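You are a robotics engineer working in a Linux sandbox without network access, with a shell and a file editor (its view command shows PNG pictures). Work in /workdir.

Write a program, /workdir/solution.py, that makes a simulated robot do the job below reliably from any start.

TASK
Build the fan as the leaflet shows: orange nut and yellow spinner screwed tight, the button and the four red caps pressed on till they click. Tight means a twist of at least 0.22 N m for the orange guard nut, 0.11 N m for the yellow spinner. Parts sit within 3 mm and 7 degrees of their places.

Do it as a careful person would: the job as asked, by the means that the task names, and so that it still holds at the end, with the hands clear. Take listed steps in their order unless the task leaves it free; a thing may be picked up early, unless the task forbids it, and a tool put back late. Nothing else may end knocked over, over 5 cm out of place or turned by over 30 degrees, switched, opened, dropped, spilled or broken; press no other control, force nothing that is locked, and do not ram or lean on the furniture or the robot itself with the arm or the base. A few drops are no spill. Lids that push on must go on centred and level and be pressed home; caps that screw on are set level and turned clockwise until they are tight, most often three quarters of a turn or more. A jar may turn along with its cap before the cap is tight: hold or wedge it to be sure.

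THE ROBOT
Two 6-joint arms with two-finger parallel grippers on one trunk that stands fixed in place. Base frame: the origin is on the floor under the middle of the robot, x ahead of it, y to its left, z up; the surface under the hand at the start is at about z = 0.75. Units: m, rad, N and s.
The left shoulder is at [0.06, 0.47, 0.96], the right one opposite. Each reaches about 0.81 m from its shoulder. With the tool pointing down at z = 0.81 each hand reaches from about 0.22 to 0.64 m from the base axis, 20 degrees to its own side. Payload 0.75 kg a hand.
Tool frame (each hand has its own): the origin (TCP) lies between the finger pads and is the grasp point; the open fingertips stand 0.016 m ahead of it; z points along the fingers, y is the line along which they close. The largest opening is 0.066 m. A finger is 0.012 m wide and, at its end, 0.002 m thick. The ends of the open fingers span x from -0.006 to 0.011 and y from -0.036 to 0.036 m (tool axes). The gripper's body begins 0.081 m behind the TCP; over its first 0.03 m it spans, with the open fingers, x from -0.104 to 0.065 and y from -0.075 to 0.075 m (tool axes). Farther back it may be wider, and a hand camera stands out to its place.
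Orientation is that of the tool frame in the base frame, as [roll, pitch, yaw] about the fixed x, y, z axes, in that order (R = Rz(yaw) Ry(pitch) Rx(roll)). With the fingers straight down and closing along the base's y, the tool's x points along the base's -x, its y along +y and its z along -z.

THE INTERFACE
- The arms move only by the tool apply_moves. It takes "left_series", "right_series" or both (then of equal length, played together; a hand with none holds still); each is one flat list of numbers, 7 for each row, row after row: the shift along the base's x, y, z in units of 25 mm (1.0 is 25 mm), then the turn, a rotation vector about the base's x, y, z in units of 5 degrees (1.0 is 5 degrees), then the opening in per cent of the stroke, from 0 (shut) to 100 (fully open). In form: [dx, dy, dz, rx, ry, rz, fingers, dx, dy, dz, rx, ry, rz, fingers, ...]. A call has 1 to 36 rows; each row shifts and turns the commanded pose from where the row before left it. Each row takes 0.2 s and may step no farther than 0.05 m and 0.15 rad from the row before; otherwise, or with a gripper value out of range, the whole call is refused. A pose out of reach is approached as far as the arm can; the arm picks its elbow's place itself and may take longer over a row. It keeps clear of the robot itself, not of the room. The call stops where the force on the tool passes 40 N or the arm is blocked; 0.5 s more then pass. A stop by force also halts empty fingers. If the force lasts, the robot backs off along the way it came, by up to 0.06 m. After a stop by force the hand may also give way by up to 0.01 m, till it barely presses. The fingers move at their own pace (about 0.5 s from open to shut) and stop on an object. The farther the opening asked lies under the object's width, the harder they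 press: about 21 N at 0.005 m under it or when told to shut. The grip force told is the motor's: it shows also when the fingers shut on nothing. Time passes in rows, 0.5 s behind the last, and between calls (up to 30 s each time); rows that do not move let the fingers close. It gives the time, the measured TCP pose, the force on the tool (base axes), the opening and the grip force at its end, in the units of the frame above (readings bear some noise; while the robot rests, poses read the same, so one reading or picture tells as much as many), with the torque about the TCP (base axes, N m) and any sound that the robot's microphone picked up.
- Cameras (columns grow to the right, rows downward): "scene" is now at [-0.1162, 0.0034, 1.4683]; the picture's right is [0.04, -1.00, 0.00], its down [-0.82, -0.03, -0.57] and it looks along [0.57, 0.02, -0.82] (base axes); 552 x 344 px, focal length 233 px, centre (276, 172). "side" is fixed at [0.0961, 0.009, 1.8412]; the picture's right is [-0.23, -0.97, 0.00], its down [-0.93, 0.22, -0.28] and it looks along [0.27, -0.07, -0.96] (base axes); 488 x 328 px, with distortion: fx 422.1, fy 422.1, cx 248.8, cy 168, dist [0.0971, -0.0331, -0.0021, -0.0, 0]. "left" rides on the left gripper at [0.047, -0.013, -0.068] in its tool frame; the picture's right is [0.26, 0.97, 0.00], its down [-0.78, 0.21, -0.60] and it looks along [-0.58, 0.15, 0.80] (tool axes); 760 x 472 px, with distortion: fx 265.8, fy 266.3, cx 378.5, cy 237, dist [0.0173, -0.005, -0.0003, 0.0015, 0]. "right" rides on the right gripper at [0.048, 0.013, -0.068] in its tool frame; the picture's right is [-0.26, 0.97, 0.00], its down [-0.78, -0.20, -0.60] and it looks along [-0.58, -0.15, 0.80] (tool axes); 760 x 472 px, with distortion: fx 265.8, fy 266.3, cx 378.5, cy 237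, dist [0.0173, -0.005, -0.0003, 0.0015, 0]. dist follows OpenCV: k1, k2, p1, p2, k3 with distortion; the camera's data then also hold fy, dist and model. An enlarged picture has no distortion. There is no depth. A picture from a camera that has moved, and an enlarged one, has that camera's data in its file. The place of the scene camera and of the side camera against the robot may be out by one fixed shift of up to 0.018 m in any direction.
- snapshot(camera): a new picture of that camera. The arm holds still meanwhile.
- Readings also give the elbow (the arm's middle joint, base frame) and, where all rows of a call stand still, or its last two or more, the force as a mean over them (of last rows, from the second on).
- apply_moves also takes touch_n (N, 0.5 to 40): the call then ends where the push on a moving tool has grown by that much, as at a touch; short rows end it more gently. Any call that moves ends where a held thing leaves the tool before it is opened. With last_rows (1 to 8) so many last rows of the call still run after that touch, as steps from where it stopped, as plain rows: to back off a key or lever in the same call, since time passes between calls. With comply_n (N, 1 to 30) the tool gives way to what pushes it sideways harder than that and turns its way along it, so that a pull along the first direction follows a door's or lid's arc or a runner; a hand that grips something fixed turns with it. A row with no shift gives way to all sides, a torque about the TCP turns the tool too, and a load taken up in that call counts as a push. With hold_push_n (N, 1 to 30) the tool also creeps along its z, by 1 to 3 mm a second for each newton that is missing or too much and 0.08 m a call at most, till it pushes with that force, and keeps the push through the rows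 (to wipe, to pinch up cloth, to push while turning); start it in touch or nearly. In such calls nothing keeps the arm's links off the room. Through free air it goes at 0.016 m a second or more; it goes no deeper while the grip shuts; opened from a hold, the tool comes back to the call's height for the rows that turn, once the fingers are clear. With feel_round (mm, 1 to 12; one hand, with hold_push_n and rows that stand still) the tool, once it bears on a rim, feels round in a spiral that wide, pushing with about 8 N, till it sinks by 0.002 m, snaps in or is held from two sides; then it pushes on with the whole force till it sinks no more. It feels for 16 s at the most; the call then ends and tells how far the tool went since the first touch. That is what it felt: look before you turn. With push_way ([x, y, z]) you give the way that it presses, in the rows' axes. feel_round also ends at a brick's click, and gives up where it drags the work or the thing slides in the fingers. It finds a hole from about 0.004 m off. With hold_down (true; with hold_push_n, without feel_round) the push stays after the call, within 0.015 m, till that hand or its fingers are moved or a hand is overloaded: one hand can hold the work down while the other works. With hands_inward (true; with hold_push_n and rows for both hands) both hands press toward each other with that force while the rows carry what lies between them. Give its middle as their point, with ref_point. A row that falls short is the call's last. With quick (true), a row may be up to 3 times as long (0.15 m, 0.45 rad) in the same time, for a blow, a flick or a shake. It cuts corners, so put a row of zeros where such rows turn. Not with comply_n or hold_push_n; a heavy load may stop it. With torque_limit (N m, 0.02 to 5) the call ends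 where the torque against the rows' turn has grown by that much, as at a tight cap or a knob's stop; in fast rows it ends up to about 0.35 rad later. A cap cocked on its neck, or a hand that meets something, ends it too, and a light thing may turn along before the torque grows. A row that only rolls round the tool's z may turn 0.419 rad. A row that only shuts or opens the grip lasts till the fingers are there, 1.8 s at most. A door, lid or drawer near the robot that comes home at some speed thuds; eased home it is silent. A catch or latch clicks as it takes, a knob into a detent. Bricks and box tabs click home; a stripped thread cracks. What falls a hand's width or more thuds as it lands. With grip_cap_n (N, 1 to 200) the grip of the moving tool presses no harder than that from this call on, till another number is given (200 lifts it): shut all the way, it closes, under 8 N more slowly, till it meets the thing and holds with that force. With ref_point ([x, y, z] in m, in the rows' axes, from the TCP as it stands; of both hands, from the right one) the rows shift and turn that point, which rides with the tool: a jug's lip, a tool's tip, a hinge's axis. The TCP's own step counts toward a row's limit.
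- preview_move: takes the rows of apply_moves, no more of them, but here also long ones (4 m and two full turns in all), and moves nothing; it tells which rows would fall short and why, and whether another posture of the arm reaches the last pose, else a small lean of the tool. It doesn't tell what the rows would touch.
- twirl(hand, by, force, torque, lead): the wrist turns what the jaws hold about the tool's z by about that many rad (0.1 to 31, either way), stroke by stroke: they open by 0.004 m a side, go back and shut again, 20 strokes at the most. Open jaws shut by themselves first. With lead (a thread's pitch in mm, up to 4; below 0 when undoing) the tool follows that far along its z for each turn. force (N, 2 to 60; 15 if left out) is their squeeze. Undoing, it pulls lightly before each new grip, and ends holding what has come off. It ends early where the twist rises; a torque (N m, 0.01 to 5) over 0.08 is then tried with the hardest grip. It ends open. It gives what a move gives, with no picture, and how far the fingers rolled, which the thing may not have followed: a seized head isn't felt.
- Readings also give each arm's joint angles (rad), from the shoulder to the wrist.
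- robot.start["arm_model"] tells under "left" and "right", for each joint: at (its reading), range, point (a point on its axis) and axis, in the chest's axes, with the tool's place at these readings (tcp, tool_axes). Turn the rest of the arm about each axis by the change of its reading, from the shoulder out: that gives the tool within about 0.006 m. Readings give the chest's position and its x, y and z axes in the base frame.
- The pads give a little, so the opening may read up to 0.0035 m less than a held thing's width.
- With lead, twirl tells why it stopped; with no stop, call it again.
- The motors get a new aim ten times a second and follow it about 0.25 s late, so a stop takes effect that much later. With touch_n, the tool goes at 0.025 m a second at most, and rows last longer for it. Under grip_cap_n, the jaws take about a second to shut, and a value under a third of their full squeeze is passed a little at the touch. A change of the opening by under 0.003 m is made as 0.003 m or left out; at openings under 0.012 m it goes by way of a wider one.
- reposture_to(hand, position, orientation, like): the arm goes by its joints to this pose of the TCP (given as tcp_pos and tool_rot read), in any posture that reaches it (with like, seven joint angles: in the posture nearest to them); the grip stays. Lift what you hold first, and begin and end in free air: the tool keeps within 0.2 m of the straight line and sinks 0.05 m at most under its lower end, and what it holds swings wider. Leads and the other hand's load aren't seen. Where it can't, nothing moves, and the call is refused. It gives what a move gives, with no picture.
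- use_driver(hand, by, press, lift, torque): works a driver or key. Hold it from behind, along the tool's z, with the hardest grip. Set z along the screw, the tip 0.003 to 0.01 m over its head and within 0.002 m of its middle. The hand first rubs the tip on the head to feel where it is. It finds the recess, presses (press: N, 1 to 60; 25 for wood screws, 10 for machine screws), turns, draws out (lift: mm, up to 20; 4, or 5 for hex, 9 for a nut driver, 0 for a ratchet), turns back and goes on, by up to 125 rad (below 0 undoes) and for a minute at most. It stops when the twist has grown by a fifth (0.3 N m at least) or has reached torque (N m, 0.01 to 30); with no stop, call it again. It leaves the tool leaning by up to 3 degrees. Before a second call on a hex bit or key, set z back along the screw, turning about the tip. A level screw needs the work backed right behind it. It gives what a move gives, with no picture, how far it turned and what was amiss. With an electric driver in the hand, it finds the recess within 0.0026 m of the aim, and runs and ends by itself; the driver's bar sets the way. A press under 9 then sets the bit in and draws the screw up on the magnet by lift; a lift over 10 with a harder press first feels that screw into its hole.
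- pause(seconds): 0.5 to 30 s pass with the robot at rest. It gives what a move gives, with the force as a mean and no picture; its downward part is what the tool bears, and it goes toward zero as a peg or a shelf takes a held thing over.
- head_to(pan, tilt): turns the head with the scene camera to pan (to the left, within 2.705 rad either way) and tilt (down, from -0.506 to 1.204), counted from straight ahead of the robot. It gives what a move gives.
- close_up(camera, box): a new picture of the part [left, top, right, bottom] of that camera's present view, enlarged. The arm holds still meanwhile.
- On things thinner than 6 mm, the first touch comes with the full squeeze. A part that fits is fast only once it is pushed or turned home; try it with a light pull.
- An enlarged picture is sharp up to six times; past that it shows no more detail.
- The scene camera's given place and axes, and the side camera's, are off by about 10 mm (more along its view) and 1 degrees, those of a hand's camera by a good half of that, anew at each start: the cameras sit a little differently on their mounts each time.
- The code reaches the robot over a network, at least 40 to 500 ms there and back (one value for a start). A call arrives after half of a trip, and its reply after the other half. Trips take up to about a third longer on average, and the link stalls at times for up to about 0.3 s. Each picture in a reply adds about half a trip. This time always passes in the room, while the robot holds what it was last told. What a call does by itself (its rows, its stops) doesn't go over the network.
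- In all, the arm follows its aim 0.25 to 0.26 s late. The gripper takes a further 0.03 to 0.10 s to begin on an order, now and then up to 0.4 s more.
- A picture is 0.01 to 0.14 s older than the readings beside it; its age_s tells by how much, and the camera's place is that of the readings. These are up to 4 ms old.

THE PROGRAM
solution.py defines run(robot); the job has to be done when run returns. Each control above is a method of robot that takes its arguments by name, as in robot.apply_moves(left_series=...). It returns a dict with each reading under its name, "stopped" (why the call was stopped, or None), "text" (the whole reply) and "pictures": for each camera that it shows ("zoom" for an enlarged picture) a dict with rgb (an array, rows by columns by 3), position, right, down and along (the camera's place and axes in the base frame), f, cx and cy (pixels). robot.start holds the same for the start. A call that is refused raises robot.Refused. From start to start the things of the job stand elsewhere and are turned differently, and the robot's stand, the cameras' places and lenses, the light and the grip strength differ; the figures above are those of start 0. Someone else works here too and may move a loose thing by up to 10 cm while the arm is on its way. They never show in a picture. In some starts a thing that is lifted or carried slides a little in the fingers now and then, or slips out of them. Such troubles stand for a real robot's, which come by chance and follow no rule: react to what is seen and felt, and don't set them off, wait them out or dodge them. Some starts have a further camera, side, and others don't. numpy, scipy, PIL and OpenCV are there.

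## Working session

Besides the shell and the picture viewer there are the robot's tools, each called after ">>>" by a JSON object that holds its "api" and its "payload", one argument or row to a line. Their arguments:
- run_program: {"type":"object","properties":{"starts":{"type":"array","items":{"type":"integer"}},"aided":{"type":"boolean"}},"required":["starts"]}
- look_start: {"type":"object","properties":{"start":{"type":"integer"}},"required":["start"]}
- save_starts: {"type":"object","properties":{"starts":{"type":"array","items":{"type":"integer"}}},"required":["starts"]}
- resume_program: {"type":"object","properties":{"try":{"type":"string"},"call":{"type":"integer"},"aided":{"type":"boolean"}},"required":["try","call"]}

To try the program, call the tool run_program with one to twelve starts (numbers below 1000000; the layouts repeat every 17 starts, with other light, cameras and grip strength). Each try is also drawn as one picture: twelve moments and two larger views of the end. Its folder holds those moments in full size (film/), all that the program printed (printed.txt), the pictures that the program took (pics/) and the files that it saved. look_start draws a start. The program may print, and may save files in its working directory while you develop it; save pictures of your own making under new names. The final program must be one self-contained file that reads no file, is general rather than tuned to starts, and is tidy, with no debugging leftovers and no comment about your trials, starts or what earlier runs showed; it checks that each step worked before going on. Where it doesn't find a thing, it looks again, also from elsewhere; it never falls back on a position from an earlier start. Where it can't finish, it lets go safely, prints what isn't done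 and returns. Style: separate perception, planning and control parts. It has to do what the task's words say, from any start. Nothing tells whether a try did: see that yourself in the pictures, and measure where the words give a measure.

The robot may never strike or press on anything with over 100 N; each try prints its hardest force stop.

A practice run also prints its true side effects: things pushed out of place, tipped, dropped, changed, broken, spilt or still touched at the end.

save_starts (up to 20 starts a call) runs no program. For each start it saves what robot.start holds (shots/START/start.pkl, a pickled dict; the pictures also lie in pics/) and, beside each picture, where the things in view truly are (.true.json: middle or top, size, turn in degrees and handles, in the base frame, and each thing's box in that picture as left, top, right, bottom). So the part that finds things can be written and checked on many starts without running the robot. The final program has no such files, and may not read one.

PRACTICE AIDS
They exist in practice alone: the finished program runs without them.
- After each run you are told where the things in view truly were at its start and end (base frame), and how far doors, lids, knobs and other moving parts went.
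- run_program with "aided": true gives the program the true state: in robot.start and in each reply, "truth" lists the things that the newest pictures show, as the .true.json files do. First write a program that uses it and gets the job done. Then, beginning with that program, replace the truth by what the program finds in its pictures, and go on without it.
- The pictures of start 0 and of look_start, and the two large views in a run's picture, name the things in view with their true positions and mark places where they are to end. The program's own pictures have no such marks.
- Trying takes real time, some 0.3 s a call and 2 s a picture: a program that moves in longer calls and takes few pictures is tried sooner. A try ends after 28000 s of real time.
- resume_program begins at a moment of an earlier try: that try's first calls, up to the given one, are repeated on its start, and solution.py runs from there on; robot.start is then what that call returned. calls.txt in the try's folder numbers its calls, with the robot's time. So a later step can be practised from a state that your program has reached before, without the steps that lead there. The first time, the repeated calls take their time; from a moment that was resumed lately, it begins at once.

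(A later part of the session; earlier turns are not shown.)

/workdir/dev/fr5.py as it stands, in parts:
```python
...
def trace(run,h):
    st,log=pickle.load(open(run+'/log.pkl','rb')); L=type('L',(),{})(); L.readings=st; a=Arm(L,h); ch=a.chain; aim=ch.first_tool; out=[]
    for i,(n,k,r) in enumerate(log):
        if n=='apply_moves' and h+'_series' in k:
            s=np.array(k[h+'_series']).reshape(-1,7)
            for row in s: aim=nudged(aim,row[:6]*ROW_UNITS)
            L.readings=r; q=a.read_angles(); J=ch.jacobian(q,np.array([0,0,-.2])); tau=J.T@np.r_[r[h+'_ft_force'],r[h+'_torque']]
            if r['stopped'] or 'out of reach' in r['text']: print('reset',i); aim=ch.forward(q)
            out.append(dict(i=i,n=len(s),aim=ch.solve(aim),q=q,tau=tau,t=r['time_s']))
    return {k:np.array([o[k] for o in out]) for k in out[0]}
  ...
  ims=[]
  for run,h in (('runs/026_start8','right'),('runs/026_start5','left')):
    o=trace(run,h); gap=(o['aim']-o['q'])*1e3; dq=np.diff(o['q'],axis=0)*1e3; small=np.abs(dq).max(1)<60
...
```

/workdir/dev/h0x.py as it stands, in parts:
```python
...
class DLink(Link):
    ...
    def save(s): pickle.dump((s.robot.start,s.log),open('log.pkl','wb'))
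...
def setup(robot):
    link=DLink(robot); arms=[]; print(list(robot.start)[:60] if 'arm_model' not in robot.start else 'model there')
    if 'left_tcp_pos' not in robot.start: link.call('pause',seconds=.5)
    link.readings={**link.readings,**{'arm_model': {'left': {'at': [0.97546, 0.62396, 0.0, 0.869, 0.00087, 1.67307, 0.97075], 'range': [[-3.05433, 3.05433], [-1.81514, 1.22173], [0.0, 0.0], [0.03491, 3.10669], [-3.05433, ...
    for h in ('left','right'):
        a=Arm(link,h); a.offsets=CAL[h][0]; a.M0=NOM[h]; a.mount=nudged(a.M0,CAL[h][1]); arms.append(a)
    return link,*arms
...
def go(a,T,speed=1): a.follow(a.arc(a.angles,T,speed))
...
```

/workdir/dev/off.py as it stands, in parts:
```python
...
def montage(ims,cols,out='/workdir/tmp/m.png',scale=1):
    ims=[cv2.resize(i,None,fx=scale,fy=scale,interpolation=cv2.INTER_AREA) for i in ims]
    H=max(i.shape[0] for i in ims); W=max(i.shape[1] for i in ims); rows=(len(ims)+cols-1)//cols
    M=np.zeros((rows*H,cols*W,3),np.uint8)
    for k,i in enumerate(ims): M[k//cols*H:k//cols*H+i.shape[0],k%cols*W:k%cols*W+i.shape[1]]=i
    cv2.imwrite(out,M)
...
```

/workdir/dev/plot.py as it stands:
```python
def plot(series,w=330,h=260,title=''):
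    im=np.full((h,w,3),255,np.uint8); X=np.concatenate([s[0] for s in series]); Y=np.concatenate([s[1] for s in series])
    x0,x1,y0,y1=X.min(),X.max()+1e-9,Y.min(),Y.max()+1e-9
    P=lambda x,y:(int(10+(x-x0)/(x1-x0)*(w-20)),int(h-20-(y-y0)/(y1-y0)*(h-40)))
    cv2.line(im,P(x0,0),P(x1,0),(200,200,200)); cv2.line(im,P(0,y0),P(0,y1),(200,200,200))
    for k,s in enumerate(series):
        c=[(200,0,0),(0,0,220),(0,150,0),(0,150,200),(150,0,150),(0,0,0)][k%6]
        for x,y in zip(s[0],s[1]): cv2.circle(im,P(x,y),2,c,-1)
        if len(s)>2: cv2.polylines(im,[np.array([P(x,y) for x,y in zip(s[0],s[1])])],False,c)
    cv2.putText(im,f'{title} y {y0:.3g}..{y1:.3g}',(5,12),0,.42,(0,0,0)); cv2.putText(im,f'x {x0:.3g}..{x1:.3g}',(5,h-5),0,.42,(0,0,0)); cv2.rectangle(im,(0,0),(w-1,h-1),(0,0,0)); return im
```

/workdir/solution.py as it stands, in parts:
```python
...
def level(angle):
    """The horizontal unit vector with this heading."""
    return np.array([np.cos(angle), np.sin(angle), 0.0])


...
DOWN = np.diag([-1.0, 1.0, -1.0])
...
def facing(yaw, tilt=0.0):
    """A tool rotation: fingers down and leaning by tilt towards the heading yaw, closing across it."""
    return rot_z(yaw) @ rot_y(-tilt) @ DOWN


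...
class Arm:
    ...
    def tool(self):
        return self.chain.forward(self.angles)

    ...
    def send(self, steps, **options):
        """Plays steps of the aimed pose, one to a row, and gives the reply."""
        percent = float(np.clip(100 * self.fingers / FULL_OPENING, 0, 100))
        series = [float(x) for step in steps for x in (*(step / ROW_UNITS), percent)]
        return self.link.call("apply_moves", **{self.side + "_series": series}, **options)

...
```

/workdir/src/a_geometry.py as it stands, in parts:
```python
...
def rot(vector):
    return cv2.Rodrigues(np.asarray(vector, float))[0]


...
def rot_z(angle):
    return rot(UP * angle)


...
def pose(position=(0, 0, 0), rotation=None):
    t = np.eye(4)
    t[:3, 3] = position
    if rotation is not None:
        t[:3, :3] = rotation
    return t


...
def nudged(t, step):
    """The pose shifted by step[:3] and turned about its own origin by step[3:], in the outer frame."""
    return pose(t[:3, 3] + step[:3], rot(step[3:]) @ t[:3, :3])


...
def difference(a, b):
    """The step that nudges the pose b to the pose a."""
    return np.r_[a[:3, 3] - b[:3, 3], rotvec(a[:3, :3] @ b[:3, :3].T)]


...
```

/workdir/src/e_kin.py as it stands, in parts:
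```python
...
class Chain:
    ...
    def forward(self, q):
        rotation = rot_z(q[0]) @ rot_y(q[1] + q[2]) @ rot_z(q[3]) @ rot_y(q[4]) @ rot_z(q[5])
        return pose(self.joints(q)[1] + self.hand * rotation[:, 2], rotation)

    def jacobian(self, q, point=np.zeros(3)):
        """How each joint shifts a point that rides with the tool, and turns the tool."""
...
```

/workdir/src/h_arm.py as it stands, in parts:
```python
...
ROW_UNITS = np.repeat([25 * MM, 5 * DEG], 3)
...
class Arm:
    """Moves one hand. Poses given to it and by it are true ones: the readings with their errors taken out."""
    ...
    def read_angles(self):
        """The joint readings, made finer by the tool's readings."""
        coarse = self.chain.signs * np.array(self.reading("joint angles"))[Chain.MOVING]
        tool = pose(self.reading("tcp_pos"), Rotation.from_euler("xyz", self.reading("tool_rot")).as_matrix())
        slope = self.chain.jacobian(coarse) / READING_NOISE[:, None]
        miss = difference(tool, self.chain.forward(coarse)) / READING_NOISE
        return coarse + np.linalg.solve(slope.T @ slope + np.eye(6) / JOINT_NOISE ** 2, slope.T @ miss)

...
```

View /workdir/tmp/m.png

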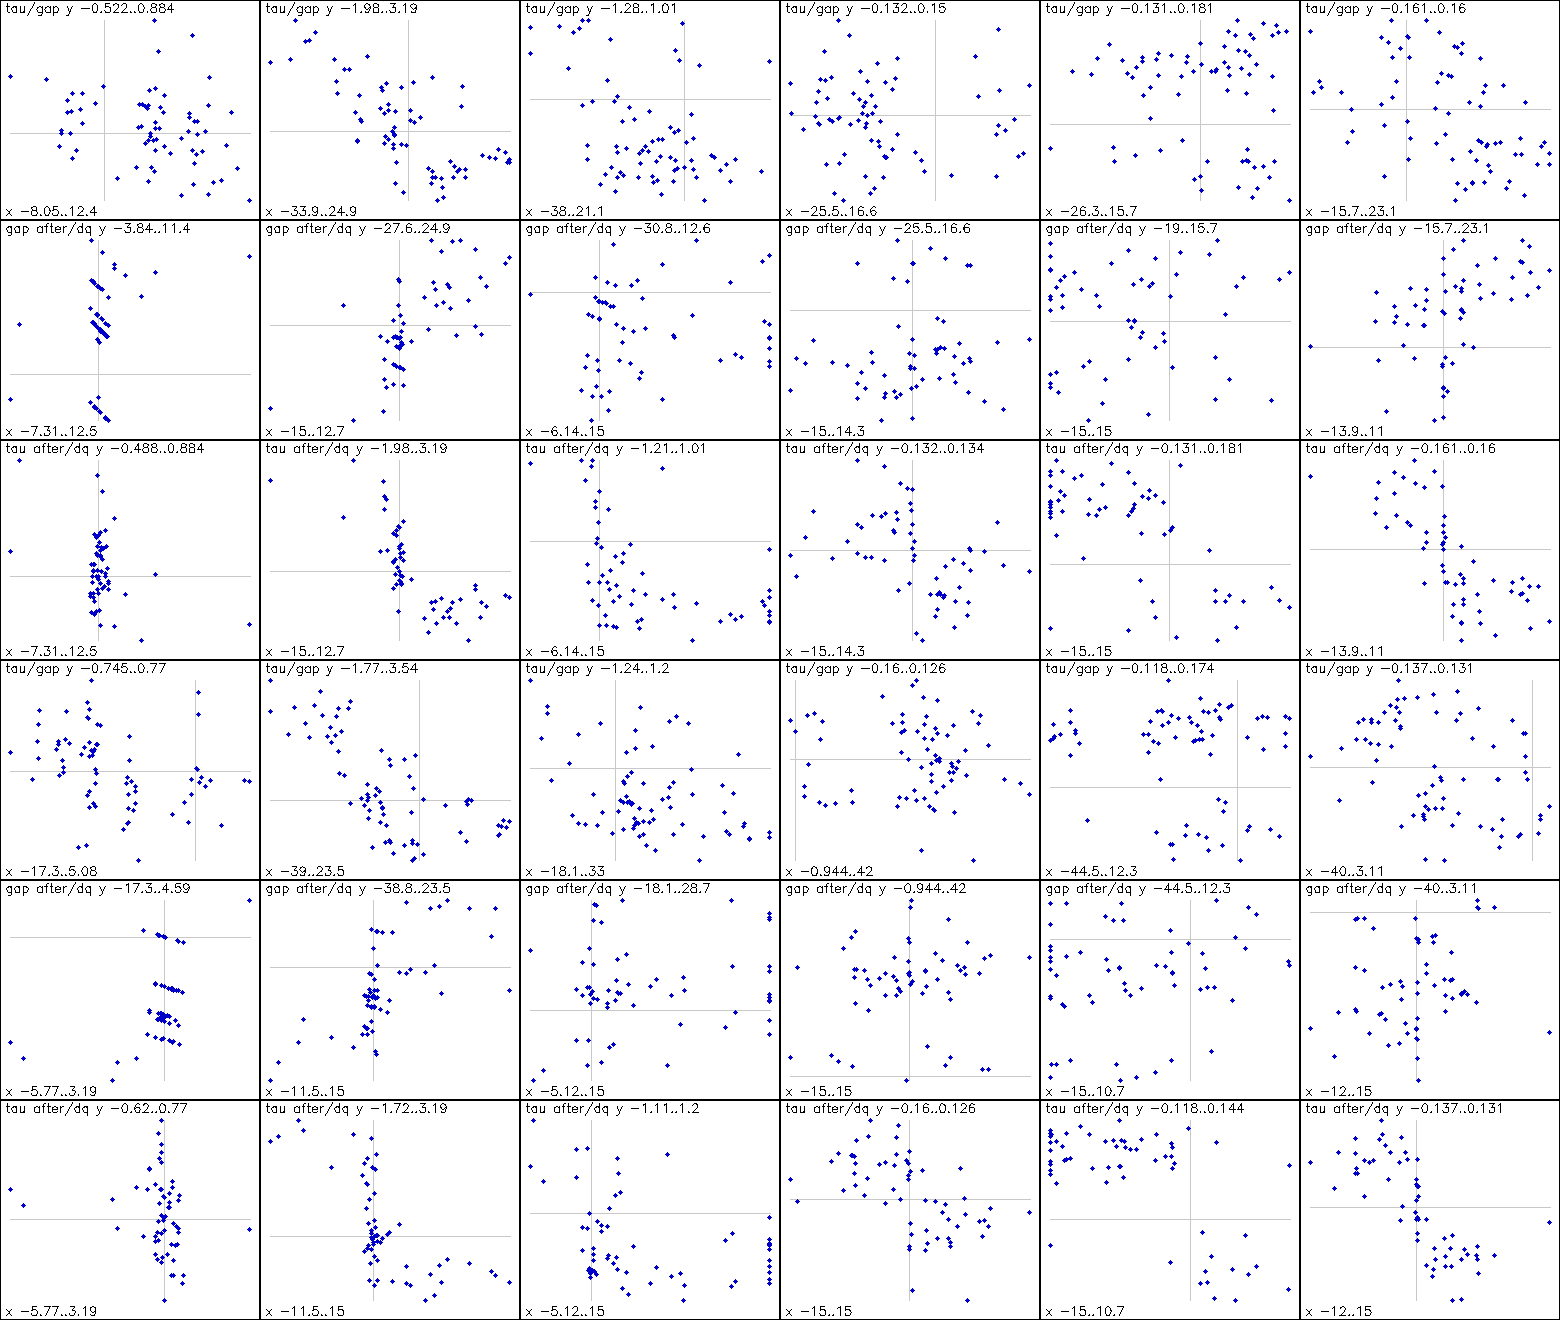

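```bash
cd /workdir; cat > dev/fr6.py <<'EOF'
exec(open('/workdir/dev/fr5.py').read().split("if __name__")[0])
np.set_printoptions(precision=1,suppress=True,linewidth=220)
o=trace(sys.argv[1],sys.argv[2]); gap=(o['aim']-o['q'])*1e3; dq=np.diff(o['q'],axis=0)*1e3; da=np.diff(o['aim'],axis=0)*1e3
for k in range(int(sys.argv[3]),int(sys.argv[4])):
    print('%2d %d'%(o['i'][k+1],o['n'][k+1]),' | '.join('%6.1f %6.1f %5.1f %5.2f'%(np.clip(da[k,j],-99,99),np.clip(dq[k,j],-99,99),gap[k+1,j],o['tau'][k+1,j]) for j in range(6)))
EOF
python dev/fr6.py runs/026_start8 right 0 50
```

```text
 2 3    2.5    1.2   8.9 -0.48 |  -17.4   -4.0   0.6  0.60 |   96.1   82.1 -23.8 -0.76 |  -22.4  -25.0  -8.8  0.05 |  -99.0  -99.0  12.7  0.08 |    0.6   -1.8  -1.8  0.05
 3 1    1.4    1.3   9.0  0.44 |   -4.3   -0.3  -3.4  0.10 |    3.4    5.5 -25.9  0.91 |   16.5   14.3  -6.6 -0.03 |    9.0   13.6   8.0 -0.06 |   11.8    1.9   8.2 -0.13
 4 1   -5.0    0.7   3.2  0.22 |   -1.2    0.2  -4.9  0.77 |   15.7    2.0 -12.2 -0.26 |   -6.8   -0.3 -13.1  0.07 |  -25.9  -22.1   4.2  0.11 |  -10.2    0.2  -2.3  0.02
 5 1    0.7   -0.5   4.4 -0.05 |   -0.5   -2.2  -3.1  0.57 |   21.1   26.8 -17.9 -0.86 |   -6.1  -12.2  -7.0  0.06 |  -13.3  -19.0   9.9  0.10 |    5.0   -2.0   4.8 -0.06
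 6 1   -0.5    0.2   3.8 -0.38 |   -2.6    0.0  -5.8  0.50 |   14.8   11.9 -15.0 -0.96 |    8.2    3.0  -1.9 -0.09 |  -14.5  -13.2   8.6  0.12 |    4.9    1.8   7.8 -0.16
 7 1    0.1   -0.4   4.3 -0.13 |    0.4    0.3  -5.7 -0.15 |  -10.7   -0.6 -25.0  1.01 |    3.2    3.7  -2.4 -0.07 |    6.4    8.3   6.7 -0.11 |   -4.7    3.1   0.1 -0.02
 8 1   -0.4    0.7   3.2  0.05 |    0.0    0.1  -5.8 -0.37 |    5.6   -1.2 -18.2  0.76 |   -2.8    3.4  -8.6 -0.07 |  -10.9   -4.4   0.2  0.10 |   -5.6   -3.1  -2.5  0.16
 9 1    0.7   -0.4   4.4  0.08 |   -0.4   -1.4  -4.8  0.59 |   14.4    6.5 -10.3 -0.65 |   -5.1   -0.3 -13.4  0.03 |  -12.7  -17.3   4.9  0.10 |    5.0   -2.1   4.6  0.00
10 1   -0.4    0.1   3.8  0.33 |   -1.7   -0.0  -6.5  1.25 |   13.0   19.4 -16.8 -0.60 |   -3.5   -4.9 -11.9  0.05 |   -9.7  -17.4  12.6  0.15 |    4.9    2.1   7.4 -0.09
11 1    0.1    0.5   3.5 -0.08 |   -0.2   -0.4  -6.2  1.17 |    2.2    1.8 -16.3 -0.67 |    6.7   -1.7  -3.5 -0.06 |    5.1    4.9  12.9  0.02 |   -4.7    2.1   0.6 -0.05
12 1    0.4   -0.4   4.4  0.04 |   -0.5   -0.0  -6.7  0.66 |    1.9    2.8 -17.2 -0.03 |    1.7    5.7  -7.5 -0.05 |   -7.6   -2.1   7.4 -0.06 |   -4.4   -4.1   0.3  0.13
13 9  -99.0  -99.0   7.2  0.02 |  -99.0  -99.0 -33.9  1.98 |   99.0   99.0  21.1  0.48 |    8.3   21.2 -20.4 -0.01 |   74.8   99.0 -26.3 -0.04 |  -99.0  -99.0  -1.1  0.11
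14 4   21.0   15.7  12.4 -0.52 |  -10.2  -15.3 -28.8  2.06 |   99.0   99.0  19.0 -0.91 |  -25.1  -24.8 -20.8  0.02 |  -99.0  -99.0 -22.4  0.09 |   11.5   -2.8  13.2 -0.10
15 2  -14.7   -6.5   4.3  0.88 |   10.8   -0.7 -17.3  1.09 |   19.2   29.2   9.0 -0.91 |    9.3    5.3 -16.8 -0.08 |  -13.7  -23.2 -12.8  0.09 |   13.3    7.9  18.6 -0.08
16 1    3.1   -0.6   8.0  0.09 |   19.4    3.3  -1.2 -1.75 |  -11.2    0.0  -2.2  0.62 |    4.4    8.7 -21.1 -0.00 |    9.0    7.5 -11.3 -0.05 |  -12.5   -3.0   9.0  0.12
17 1   -0.6    0.8   6.6 -0.04 |    7.9    9.5  -2.8 -0.89 |   -4.4   -6.1  -0.4  0.97 |   -6.2   -6.7 -20.6  0.04 |  -13.1   -8.5 -15.9  0.14 |   -0.7   -1.7  10.1  0.01
18 1    0.9   -0.4   7.9 -0.17 |    6.3    6.5  -3.1 -1.52 |    3.6   -0.4   3.6  0.42 |   -2.0   -3.3 -19.3  0.06 |    6.4    5.7 -15.1 -0.06 |   11.1    3.6  17.6 -0.08
19 1   -0.5   -0.3   7.7  0.09 |   -9.2   -0.5 -11.8  0.32 |   -0.5    1.4   1.8 -0.19 |    6.9    6.8 -19.1 -0.08 |   -9.0  -14.2  -9.9  0.05 |  -10.3    0.1   7.2  0.06
20 1   -0.3   -0.1   7.5  0.77 |   -0.7    0.5 -12.9  0.55 |   10.6    5.5   6.8 -0.71 |   -6.1   -0.1 -25.2  0.00 |    1.4    0.3  -8.8  0.06 |   -2.4   -7.0  11.8  0.09
21 1   -0.0    0.2   7.3  0.15 |    0.6    0.0 -12.4 -0.29 |    5.9    1.2  11.4 -1.04 |   -4.1   -3.8 -25.5  0.05 |  -11.9   -2.7 -18.0  0.11 |   10.1    1.0  21.0 -0.10
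22 1    0.2    0.0   7.5 -0.13 |    0.0   -0.8 -11.5  0.27 |    9.7    8.6  12.6 -0.77 |    3.4   -2.0 -20.1  0.06 |  -11.2  -10.2 -19.0  0.09 |    4.1    2.0  23.1 -0.10
23 1    0.0    0.3   7.2  0.13 |   -0.8   -0.4 -11.9  1.02 |    9.2   14.4   7.5 -0.73 |    2.9    0.4 -17.6 -0.12 |  -10.6  -19.4 -10.2  0.11 |    2.0    9.0  16.1 -0.14
24 1    0.2   -0.5   7.9 -0.01 |   -0.5   -0.0 -12.4 -0.26 |   -9.1   -0.4  -1.2  0.49 |   -3.3   -1.5 -19.4  0.10 |    7.7   12.7 -15.2 -0.04 |   -9.9   -2.0   8.2  0.11
25 19    4.0   13.8  -1.9  0.08 |  -99.0  -99.0 -14.4  1.76 |   99.0   99.0   0.6 -0.55 |    0.9  -32.4  13.8 -0.01 |  -14.6  -29.8  -0.0 -0.09 |   99.0   99.0   0.2 -0.09
26 4  -19.3  -13.1  -8.1  0.44 |    6.0   -2.9  -5.4  1.37 |   99.0   99.0  -1.6 -0.88 |   35.1   33.6  15.4 -0.06 |  -99.0  -99.0  -3.2  0.08 |  -29.5  -15.1 -14.2  0.05
27 2    5.0    0.1  -3.1  0.26 |   28.8    9.3  14.1 -1.33 |    4.1    8.2  -5.7 -1.21 |    0.9    4.0  12.4 -0.02 |  -14.7  -20.0   2.0  0.09 |   -5.5   -5.9 -13.7  0.04
28 1    0.1   -0.4  -2.7 -0.20 |    7.2   10.0  11.2 -1.02 |   -0.9    2.1  -8.7 -0.15 |   -7.1   -2.3   7.6  0.03 |   -8.0   -4.8  -1.1  0.09 |    9.9   -0.1  -3.7 -0.03
29 1   -0.4   -0.2  -2.9 -0.00 |    5.2    3.8  12.6 -1.10 |    2.1    0.0  -6.6 -1.03 |    3.5   -0.1  11.2  0.04 |   -4.7   -8.8   2.9  0.10 |   -5.0   -0.0  -8.7 -0.04
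30 1   -0.2    0.1  -3.2  0.16 |   -9.7    0.1   2.9  0.38 |   14.0   15.2  -7.7 -0.98 |    0.0    0.0  11.1 -0.01 |  -13.6  -13.4   2.7  0.09 |   -0.2   -0.0  -8.9  0.00
31 1    0.1   -0.3  -2.8  0.31 |  -14.7   -1.8 -10.1  2.16 |    1.2    3.0  -9.5 -0.60 |    6.6    7.1  10.7 -0.03 |   -6.8   -9.1   5.1  0.09 |   -6.1    0.0 -15.1  0.03
32 1   -0.3    0.6  -3.7  0.02 |   10.9   -0.7   1.6  0.25 |    3.0   -0.6  -5.8 -0.73 |   -6.3   -6.8  11.1  0.13 |    3.2    7.0   1.3 -0.06 |   -1.6   -1.0 -15.7  0.14
33 1    0.6    0.6  -3.6 -0.00 |   16.0    5.5  12.1 -1.18 |   -0.5   -0.0  -6.3 -0.51 |    5.7    2.2  14.6 -0.06 |   -6.9   -3.4  -2.2  0.12 |    5.0   -0.0 -10.6  0.03
34 1    0.6   -0.7  -2.4 -0.14 |    4.6    5.7  11.0 -1.34 |   -0.0    1.5  -7.8 -0.54 |   -8.3   -0.6   7.0  0.09 |   -2.8   -5.2   0.3 -0.11 |    6.4   -0.1  -4.2  0.01
35 1   -0.7    0.8  -3.8 -0.10 |    3.5    4.1  10.4 -0.88 |    1.5   -1.0  -5.3 -0.51 |    7.8   -1.8  16.6  0.05 |   -3.5   -0.8  -2.3  0.11 |   -5.0    0.4  -9.5 -0.06
36 1    0.8   -0.2  -2.8  0.17 |   -9.3    0.4   0.6  0.31 |   -1.0    1.5  -7.7 -1.05 |    0.8    6.6  10.7 -0.10 |    6.6   -2.5   6.8  0.13 |    6.9    0.9  -3.6 -0.12
37 11  -99.0  -99.0  -0.7  0.23 |  -99.0  -99.0   1.4  1.40 |   99.0   99.0   5.1 -1.28 |  -16.3    4.6 -10.2  0.08 |  -77.9  -63.7  -7.4  0.12 |  -99.0  -99.0  -2.3  0.09
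38 3   10.2   -1.4  10.9  0.17 |   78.0   55.6  23.7 -0.63 |   61.8   66.9  -0.1 -0.87 |  -15.6   -9.0 -16.8 -0.00 |  -99.0  -99.0 -10.1  0.12 |   17.2   -7.4  22.2 -0.06
39 1   -0.1    0.3  10.4 -0.10 |    6.6   12.1  18.2 -0.70 |    3.1    0.7   2.4 -0.50 |   11.1    5.1 -10.8 -0.11 |  -17.4  -13.9 -13.6  0.11 |    5.3   11.0  16.5 -0.13
40 1    0.4   -0.6  11.4 -0.28 |   -5.3   -0.1  12.9  0.71 |   11.5   11.5   2.3 -0.90 |   -7.8   -3.5 -15.1  0.13 |  -21.2  -22.9 -12.0  0.08 |   -9.0   -0.1   7.6  0.11
41 1   11.1   12.5  10.0 -0.37 |   19.6   12.7  19.9 -0.75 |    2.1    2.8   1.7 -0.78 |  -10.2  -13.1 -12.2  0.02 |   -7.5  -10.8  -8.7  0.01 |   14.6    7.2  15.0 -0.06
42 1    0.7    1.4   9.3 -0.39 |    6.4    4.8  21.4 -0.78 |    4.5    3.3   2.9 -0.99 |   -9.6   -9.8 -12.0 -0.01 |  -10.6   -8.1 -11.2  0.10 |   11.4    8.2  18.3 -0.05
43 1    1.3    2.2   8.4 -0.14 |   -8.3   -0.2  13.4  1.28 |   -4.9    0.5  -2.5 -0.91 |    7.2    3.9  -8.7 -0.07 |   -6.6  -10.1  -7.7  0.11 |    1.6    8.7  11.2 -0.09
44 1  -10.3   -0.0  -1.9  0.31 |   15.3    3.7  24.9 -0.91 |    0.4    0.6  -2.8 -1.04 |   11.6   10.4  -7.5  0.04 |    3.1   -0.7  -3.9  0.05 |  -20.9   -6.7  -2.9  0.12
45 1   -7.5   -7.3  -2.1  0.18 |    6.8    6.9  24.8 -0.83 |    0.5    1.2  -3.4 -0.74 |    0.7   -0.0  -6.7  0.09 |   -3.1   -1.9  -5.1  0.12 |  -10.9  -13.9   0.1  0.13
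46 1    5.0   -0.1   3.0  0.23 |    5.6    6.1  24.4 -0.90 |    1.1   -0.1  -2.2 -0.78 |   -3.5    0.2 -10.5  0.01 |   -7.5   -5.2  -7.3  0.09 |   10.5   -1.7  12.3  0.03
47 1   -0.1   -0.1   2.9  0.04 |    6.5    8.8  22.2 -0.54 |   -0.3    0.9  -3.4 -0.36 |    0.3   -0.3  -9.9 -0.05 |    0.7   -3.6  -3.0 -0.03 |    4.8    3.7  13.5 -0.11
48 1   -0.1    0.1   2.8 -0.27 |  -22.8   -6.5   5.9  1.54 |    1.2    0.2  -2.4 -0.42 |    4.0    3.0  -8.9 -0.06 |    1.8    5.7  -6.9 -0.04 |    1.0    1.9  12.6 -0.13
49 25   99.0   99.0   7.7 -0.24 |   99.0   99.0   6.0 -1.33 |  -99.0  -99.0 -27.3  0.85 |   -3.1   -0.8 -11.2  0.03 |   99.0   99.0   8.3 -0.04 |   -9.8   -3.9   6.6 -0.01
50 3    1.9    0.7   8.9  0.21 |  -31.7   -3.0 -22.7  2.85 |   92.2   79.0 -14.1 -0.62 |   -3.1   -2.0 -12.2 -0.10 |  -98.9  -99.0   8.6  0.09 |    3.9   -0.0  10.5 -0.13
51 1    1.2    3.5   6.6 -0.49 |  -17.3  -15.6 -24.3  2.60 |    9.5    4.1  -8.7 -0.66 |    5.9    2.8  -9.1 -0.10 |   -3.7    0.0   4.8  0.06 |    3.8    3.8  10.5 -0.13
```

```bash
cd /workdir; cat > dev/fr7.py <<'EOF'
src=open('/workdir/dev/fr5.py').read().split("if __name__")[0].replace("row[:6]*ROW_UNITS","(np.round(row[:6]/RQ)*RQ)*ROW_UNITS")
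exec(src)
np.set_printoptions(precision=2,suppress=True,linewidth=220)
for RQ in (1e-6,.01,.02,.04,.05,.1):
    res=[]
    for run in ('runs/026_start8','runs/026_start5'):
      for h in ('left','right'):
        o=trace(run,h); gap=(o['aim']-o['q'])*1e3; dq=np.diff(o['q'],axis=0)*1e3; small=np.abs(dq).max(1)<60
        res.append(np.stack([np.diff(gap,axis=0)[small],np.diff(o['tau'],axis=0)[small]]))
    g,t=np.concatenate(res,1); k=(g*t).sum(0)/(t*t).sum(0)
    print(RQ,'mrad/Nm',k,'res',(g-k*t).std(0),'gap',g.std(0))
print(np.corrcoef((g-k*t).T))
EOF
python dev/fr7.py; grep -n "apply_moves" -r runs/026_start8/calls.txt | head -3; python - <<'EOF'
import pickle
st,log=pickle.load(open('/workdir/runs/026_start8/log.pkl','rb')); print(log[5][1]); print(log[5][2]['text'])
EOF
```

```text
1e-06 mrad/Nm [ -0.92  -6.1   -3.82 -17.74  -8.53 -33.07] res [1.98 4.05 5.28 3.93 5.17 4.62] gap [2.01 8.74 5.77 4.26 5.27 6.16]
0.01 mrad/Nm [ -0.9   -6.08  -3.69 -17.93  -8.5  -33.02] res [1.99 4.09 5.25 4.   5.21 4.66] gap [2.02 8.74 5.71 4.33 5.31 6.18]
0.02 mrad/Nm [ -0.98  -6.09  -4.02 -17.75  -7.25 -33.18] res [2.01 4.17 5.74 3.91 5.36 4.62] gap [2.05 8.78 6.23 4.24 5.43 6.17]
0.04 mrad/Nm [ -1.16  -6.14  -3.77 -17.64 -10.13 -34.27] res [2.17 4.48 6.46 4.22 5.99 5.07] gap [2.21 8.97 6.84 4.53 6.11 6.59]
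0.05 mrad/Nm [ -0.86  -6.35  -3.75 -17.43  -9.19 -33.49] res [2.23 4.63 6.38 4.63 5.92 5.53] gap [2.25 9.27 6.76 4.9  6.03 6.9 ]
0.1 mrad/Nm [ -0.94  -5.8   -2.65 -15.3   -6.83 -34.52] res [ 2.85  6.31 10.12  4.77  8.34  5.83] gap [ 2.88  9.72 10.25  4.98  8.38  7.21]
[[ 1.    0.09 -0.15 -0.34  0.11  0.33]
 [ 0.09  1.   -0.81 -0.01  0.72  0.04]
 [-0.15 -0.81  1.    0.03 -0.87 -0.06]
 [-0.34 -0.01  0.03  1.    0.01 -0.53]
 [ 0.11  0.72 -0.87  0.01  1.    0.05]
 [ 0.33  0.04 -0.06 -0.53  0.05  1.  ]]
1:1 4.5 s apply_moves
2:2 8.0 s apply_moves
3:3 9.3 s apply_moves
{'right_series': [-0.013940756074199978, -0.07078292836732197, -0.24340638039872964, -0.10802202374655392, -0.001437583559575395, -0.04831854853877233, 100.0]}
time_s: 12.0
left_tcp_pos: [0.3002, 0.3328, 1.0569]
left_tool_rot: [3.133, 0.017, 3.108]
left_ft_force: [4.0, -2.9, 1.6]
left_torque: [0.05, 0.06, 0.07]
left_opening: 0.066
left_finger_force: 0.1
left_joint angles: [0.529, -0.279, 0.0, 1.878, -0.014, 1.532, 0.497]
left_elbow: [0.0379, 0.483, 1.2652]
right_tcp_pos: [0.4097, -0.031, 0.9112]
right_tool_rot: [-3.142, 0.014, -2.231]
right_ft_force: [8.3, 10.1, 2.7]
right_torque: [-0.04, 0.11, 0.06]
right_opening: 0.066
right_finger_force: 0.2
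right_joint angles: [0.899, 0.813, 0.0, 0.798, 0.0, 1.517, -0.014]
right_elbow: [0.221, -0.2682, 1.1232]
right joints allow a turn about the tool's z of: [2.967, -2.967]
chest position: [-0.0001, 0.0001, 0.96]
chest axes: [[1.0, 0.0, 0.0], [0.0, 1.0, 0.0], [0.0, 0.0, 1.0]]
head pan, tilt: [0.073, 0.918]
```

```bash
cd /workdir; cat > dev/fr8.py <<'EOF'
exec(open('/workdir/dev/off.py').read()); exec(open('/workdir/dev/plot.py').read())
def load(run,h):
    st,log=pickle.load(open(run+'/log.pkl','rb')); L=type('L',(),{})(); L.readings=st; a=Arm(L,h); ch=a.chain; out=[]; P=np.zeros(3); Rm=np.eye(3)
    for i,(n,k,r) in enumerate(log):
        if n=='apply_moves' and h+'_series' in k:
            s=np.array(k[h+'_series']).reshape(-1,7)
            for row in s: d=row[:6]*ROW_UNITS; P=P+d[:3]; Rm=rot(d[3:])@Rm
            L.readings=r; q=a.read_angles(); J=ch.jacobian(q,np.array([0,0,-.2])); tau=J.T@np.r_[r[h+'_ft_force'],r[h+'_torque']]
            out.append(dict(i=i,n=len(s),P=P,R=Rm,q=q,tau=tau,t=r['time_s'],last=s[-1,:6]*ROW_UNITS))
    return ch,{k:np.array([o[k] for o in out]) for k in out[0]}
def errs(ch,o,x):
    T0=nudged(ch.first_tool,x[:6]*1e-3); E=[]
    for P,R,q,tau in zip(o['P'],o['R'],o['q'],o['tau']):
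        aim=pose(T0[:3,3]+P,R@T0[:3,:3]); real=ch.forward(q-tau*x[6:12]*1e-3+np.r_[0,x[12],x[13],0,0,0]*1e-3); d=difference(real,aim); Rz=rot_z(-q[0]); E.append(np.r_[Rz@d[:3],Rz@d[3:]]*1e3)
    return np.array(E)
if __name__=='__main__':
  np.set_printoptions(precision=1,suppress=True,linewidth=220); ims=[]
  for run,h in (('runs/026_start8','right'),('runs/026_start8','left'),('runs/026_start5','right'),('runs/026_start5','left')):
    ch,o=load(run,h); r=least_squares(lambda x:(errs(ch,o,x)/[.5,1,1,3,3,3]).ravel(),np.r_[np.zeros(6),6,6,8,20,20,30,0,0]); E=errs(ch,o,r.x); print(r.x,E.std(0))
    st=np.array([np.r_[rot_z(-q[0])@l[:3],rot_z(-q[0])@l[3:]]*1e3 for q,l in zip(o['q'],o['last'])])
    for j in range(6): ims.append(plot([(np.clip(st[:,j],-25,25),E[:,j])],260,220,'err/step'))
  montage(ims,6)
EOF
python dev/fr8.py
```

```text
[ -1.2  -1.7  11.3   9.4 -20.9  -1.3   4.    6.1   9.   20.4  13.   38.1 -32.4   1.8] [0.7 1.3 1.6 2.7 7.4 3.6]
[ -2.4   1.7  13.9 -21.6 -12.9  -0.9   3.8   6.1   8.    6.4  11.2  38.5 -30.3   0.1] [0.7 1.3 1.6 2.8 6.7 3.5]
[ -2.9  -1.8  10.9  16.2 -14.    2.3   2.8   6.2   8.8  15.2  11.6  39.1 -34.4   4.6] [0.8 1.1 1.6 2.4 7.  3.5]
[  0.9  -0.3  10.8 -19.  -16.6   0.4   4.1   5.7   8.7  15.4  13.2  40.  -23.5  -6.4] [0.9 1.7 1.6 2.5 6.  3.9]
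```

View /workdir/tmp/m.png

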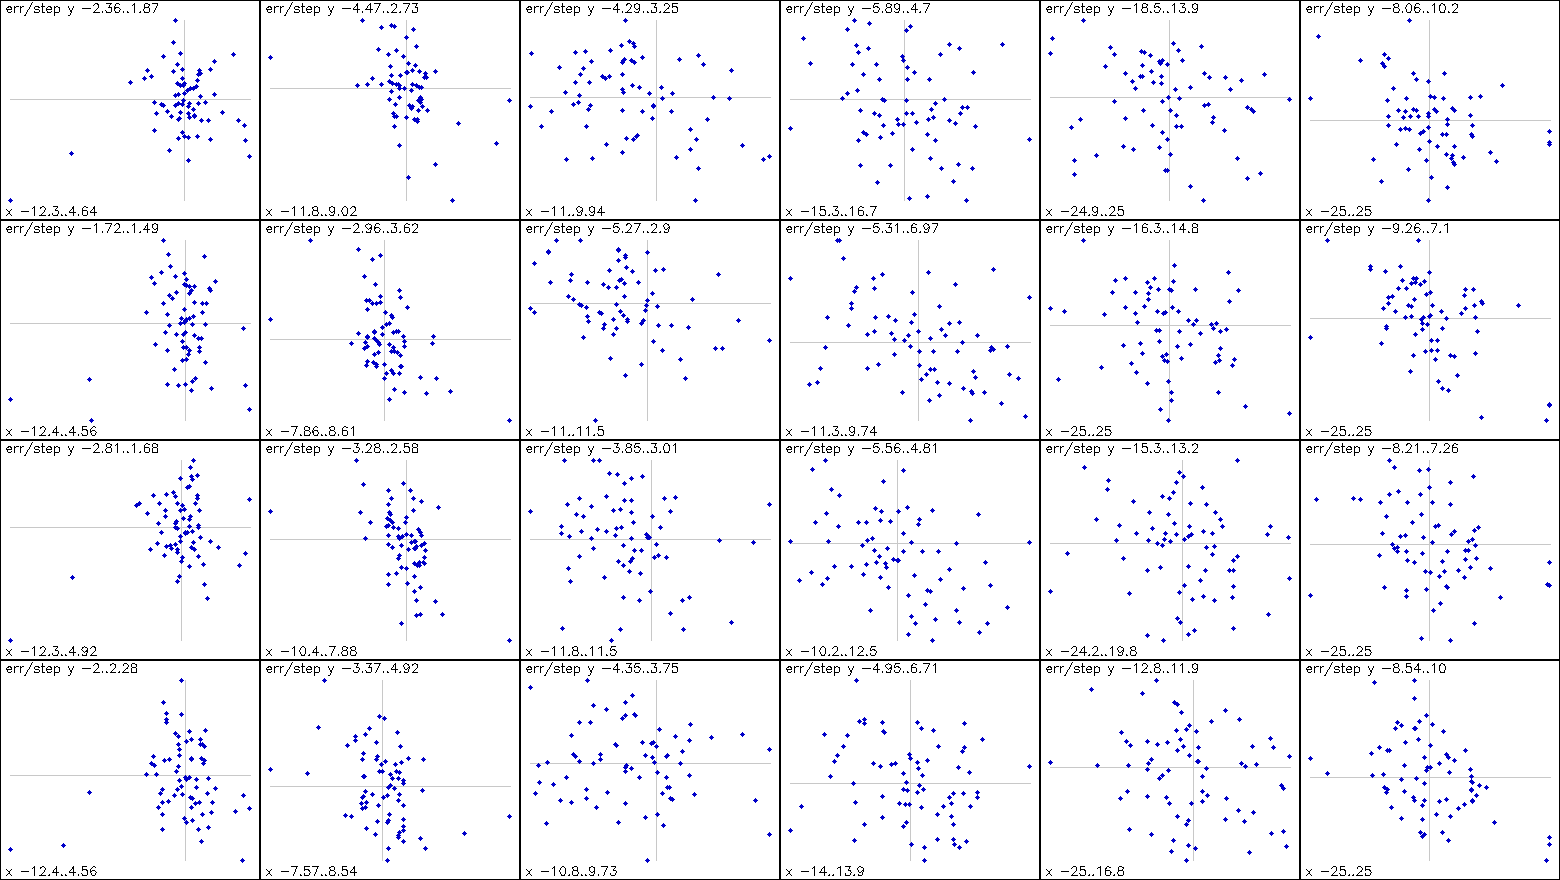

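```bash
cd /workdir; cat > dev/p7.py <<'EOF'
def run(robot):
    link,L,R=setup(robot); a=R
    np.set_printoptions(precision=1)
    try:
        go(L,pose([.3,.33,1.05],DOWN))
        G=pose(np.array([.06,-.47,.92])+level(.6)*.52,facing(.6)); go(a,G)
        def seq(name,dq,n,trick):
            out=[]
            for k in range(n):
                q=a.angles; d=difference(a.chain.forward(q+np.array(dq)*1e-3),a.chain.forward(q)); s=np.r_[0,0,0,a.tool[:3,2]*trick]
                a.send([d+s,-s] if trick else [d]); out.append((a.angles-q)*1e3)
            out=np.array(out); print(name,trick); 
            for j in range(6):
                if np.abs(out[:,j]).max()>1.2: print('   ',j,out[:,j])
        for trick in (0,.06):
            seq('pitch+',[0,0,0,0,2,0],12,trick); seq('pitch-',[0,0,0,0,-2,0],12,trick)
            seq('roll+',[0,0,0,2,0,0],12,trick); seq('roll-',[0,0,0,-2,0,0],12,trick)
            seq('down',[0,0,5,0,-5,0],10,trick); seq('up',[0,0,-5,0,5,0],10,trick)
            seq('sh',[0,4,0,0,0,0],10,trick); seq('sh-',[0,-4,0,0,0,0],10,trick)
            seq('waist',[2,0,0,0,0,0],10,trick); seq('waist-',[-2,0,0,0,0,0],10,trick)
    finally: link.save()
EOF
cat src/* dev/h0x.py dev/p7.py > solution.py
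```

```text
(no output)
```

>>> {"api": "run_program", "payload": {
  "starts": [8],
  "aided": true
}}

```text
start 8: the program ran to its end; ended at 229 s after 218 calls; force stops 0; side effects: none; picture: runs/027_start8/film.png
truly, at the start (base frame, m): fan foot with motor middle [0.556, 0.011, 0.835], turned -90.0 degrees; rear guard middle [0.599, 0.362, 0.785], turned 86.0 degrees; blue propeller middle [0.47, 0.165, 0.771], turned -90.0 degrees; front guard middle [0.636, -0.346, 0.785], turned 18.0 degrees; black push button middle [0.497, -0.133, 0.766], turned 62.0 degrees; orange guard nut middle [0.615, -0.135, 0.764], turned -90.0 degrees; yellow spinner middle [0.431, -0.159, 0.768], turned 33.0 degrees; red guard cap middle [0.563, -0.173, 0.766], turned 160.0 degrees; red guard cap middle [0.409, -0.264, 0.766], turned -123.0 degrees; red guard cap middle [0.401, -0.23, 0.766], turned -170.0 degrees; red guard cap middle [0.464, -0.384, 0.766], turned 78.0 degrees; fan parts board middle [0.545, 0.01, 0.754], turned -90.0 degrees
truly, at the end (base frame, m): fan foot with motor middle [0.556, 0.011, 0.835], turned -90.0 degrees; rear guard middle [0.599, 0.362, 0.785], turned 86.0 degrees; blue propeller middle [0.47, 0.165, 0.771], turned -90.0 degrees; front guard middle [0.636, -0.346, 0.785], turned 18.0 degrees; black push button middle [0.497, -0.133, 0.766], turned 62.0 degrees; orange guard nut middle [0.615, -0.135, 0.764], turned -90.0 degrees; yellow spinner middle [0.431, -0.159, 0.768], turned 33.0 degrees; red guard cap middle [0.563, -0.173, 0.766], turned 160.0 degrees; red guard cap middle [0.409, -0.264, 0.766], turned -123.0 degrees; red guard cap middle [0.401, -0.23, 0.766], turned -170.0 degrees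; red guard cap middle [0.464, -0.384, 0.766], turned 78.0 degrees; fan parts board middle [0.545, 0.01, 0.754], turned -90.0 degrees; desk fan leaflet middle [0.882, 0.001, 0.883], turned -92.0 degrees
2  0.5 -0.3 -0.1 -0.   1.8 -0.1  0.7]
    3 [ 0.  -0.2  0.1  0.1 -0.1  1.4  0.4  0.1 -0.1  0.1  1.5 -0.1]
    4 [ 9.2 -9.  -5.1 -1.9 -1.8 -2.2 -0.2 -0.2  0.1 -7.2  1.9 -7.3]
    5 [ 2.  -0.  -2.   0.3  0.   1.6 -1.7  2.  -5.1  1.1  1.9 -0.1]
roll+ 0.06
    2 [-0.   0.1 -0.6 -0.1 -0.1 -0.1 -0.2 -1.1 -0.7  0.1  0.6  1.2]
    3 [ 0.9  4.6  0.  -0.1  7.2  0.1 -0.  -0.   7.   0.  -0.1  5.3]
    4 [-2.   7.6 -0.6  2.  -2.1  0.1  1.7  1.7 -4.  -1.8 -3.9 -2.6]
    5 [ 0.2 -5.2  3.1 -1.1 -3.9  4.   1.   6.  -5.9 -1.2 -0.   1. ]
roll- 0.06
    2 [-0.1 -0.5  0.5  0.4 -0.2  0.   1.7 -1.7 -0.4  1.1 -0.6  1.1]
    3 [-0.2 -5.   1.5 -5.8 -4.9 -0.  -2.2 -1.1  0.1 -0.1 -5.5 -1.7]
    4 [ 8.6  2.  -3.4  0.3 -0.3 -1.9 -5.4  9.2 -0.3 -4.1 -0.8 -2.3]
    5 [-2.7  2.8 -7.1  9.2  3.8 -6.   0.1 -2.9  3.  -1.   0.1 -0.3]
down 0.06
    2 [-0.3  8.3  0.9  8.5  4.9  4.3  9.2  4.4  4.6  6. ]
    3 [ 1.3  0.4  0.  -3.   1.5  0.4  0.   0.8 -0.1 -3.3]
    4 [  1.6 -10.1  -3.2  -5.9  -7.2  -4.7  -7.4  -3.6  -4.4  -5.9]
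    5 [-3.9 -1.9  6.   2.8 -3.2 -1.8 -3.9 -0.   6.8  0. ]
up 0.06
    2 [-0.   0.4 -4.7 -4.4 -2.3 -9.5 -7.2 -6.7 -9.9 -0.5]
    3 [ 2.3  0.2  0.1 -2.1  1.9 -2.   0.   0.1  0.  -0.2]
    4 [ 3.9  1.6 14.3  4.5  1.2  6.4  4.9  5.4 14.  -3.3]
    5 [-1.  -5.8  6.  -2.  -4.1  7.  -0.8 -2.  -3.8  3.5]
sh 0.06
    1 [-0.   1.6  0.1  3.4  5.4  3.2  3.4  7.2  3.8  4.5]
    2 [-0.3 -3.4 -0.2  0.1 -0.1 -0.1  0.1 -0.2 -0.5 -0.3]
    3 [ 0.1  1.5 -0.   0.6  1.1 -0.   0.1 -3.3  1.7  1.7]
    4 [-0.4 -3.2  1.8  2.8  1.8 -1.7 -1.1 -4.1  8.6  0.9]
    5 [ 3.2 -5.   4.  -1.9 -2.   3.9 -1.9 -0.3  5.1 -1.9]
sh- 0.06
    0 [-0.5  0.2 -0.1  0.1  0.3 -0.2  0.6 -1.2  0.1  0.7]
    1 [ 0.3  0.3 -0.5  0.1 -0.2 -1.9 -2.2 -4.6 -2.4 -9.2]
    2 [-0.1  0.1  0.7 -0.3 -0.2  0.7 -0.9  0.7 -0.5  1.4]
    3 [-3.  -0.3  0.1  2.1 -2.1 -0.1  2.4 -0.5 -0.3 -1.3]
    4 [-4.3  3.1 -1.1 -3.4  3.   0.4 -0.  -7.1  4.2 -5.8]
    5 [ 0.3 -1.4  0.3 -3.9  1.7 -0.   0.3 -2.3  1.9  2.3]
waist 0.06
    0 [-0.4  0.5  0.1  3.8  2.   0.9  2.2  1.5  1.7  2.8]
    2 [-0.2 -0.5 -2.  -0.7  1.  -1.4  0.4 -0.7  1.4 -0.8]
    3 [-0.4  2.2 -0.4 -1.7  2.   0.   0.8 -1.   1.2 -2.6]
    4 [ 1.8 -2.1  2.3  6.2 -5.6  9.4 -5.2  5.3 -4.8 -1.8]
    5 [ 0.8 -2.7 -2.3  2.2  1.9  0.2 -0.3 -7.   3.3  3.9]
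waist- 0.06
    0 [ 0.5  0.  -0.1 -0.4 -2.6 -1.1  0.2 -3.  -4.4 -0.2]
    3 [-1.7  6.  -4.2  2.  -0.6  0.2 -2.   1.6  1.3 -0.8]
    4 [ 3.4 -0.1  3.2 -6.2 -0.3  7.2 -4.7 -3.1  0.6 -1.6]
    5 [ 3.  -9.2  6.1 -5.8  3.8 -2.1  7.1 -4.9 -5.1  3.1]
```

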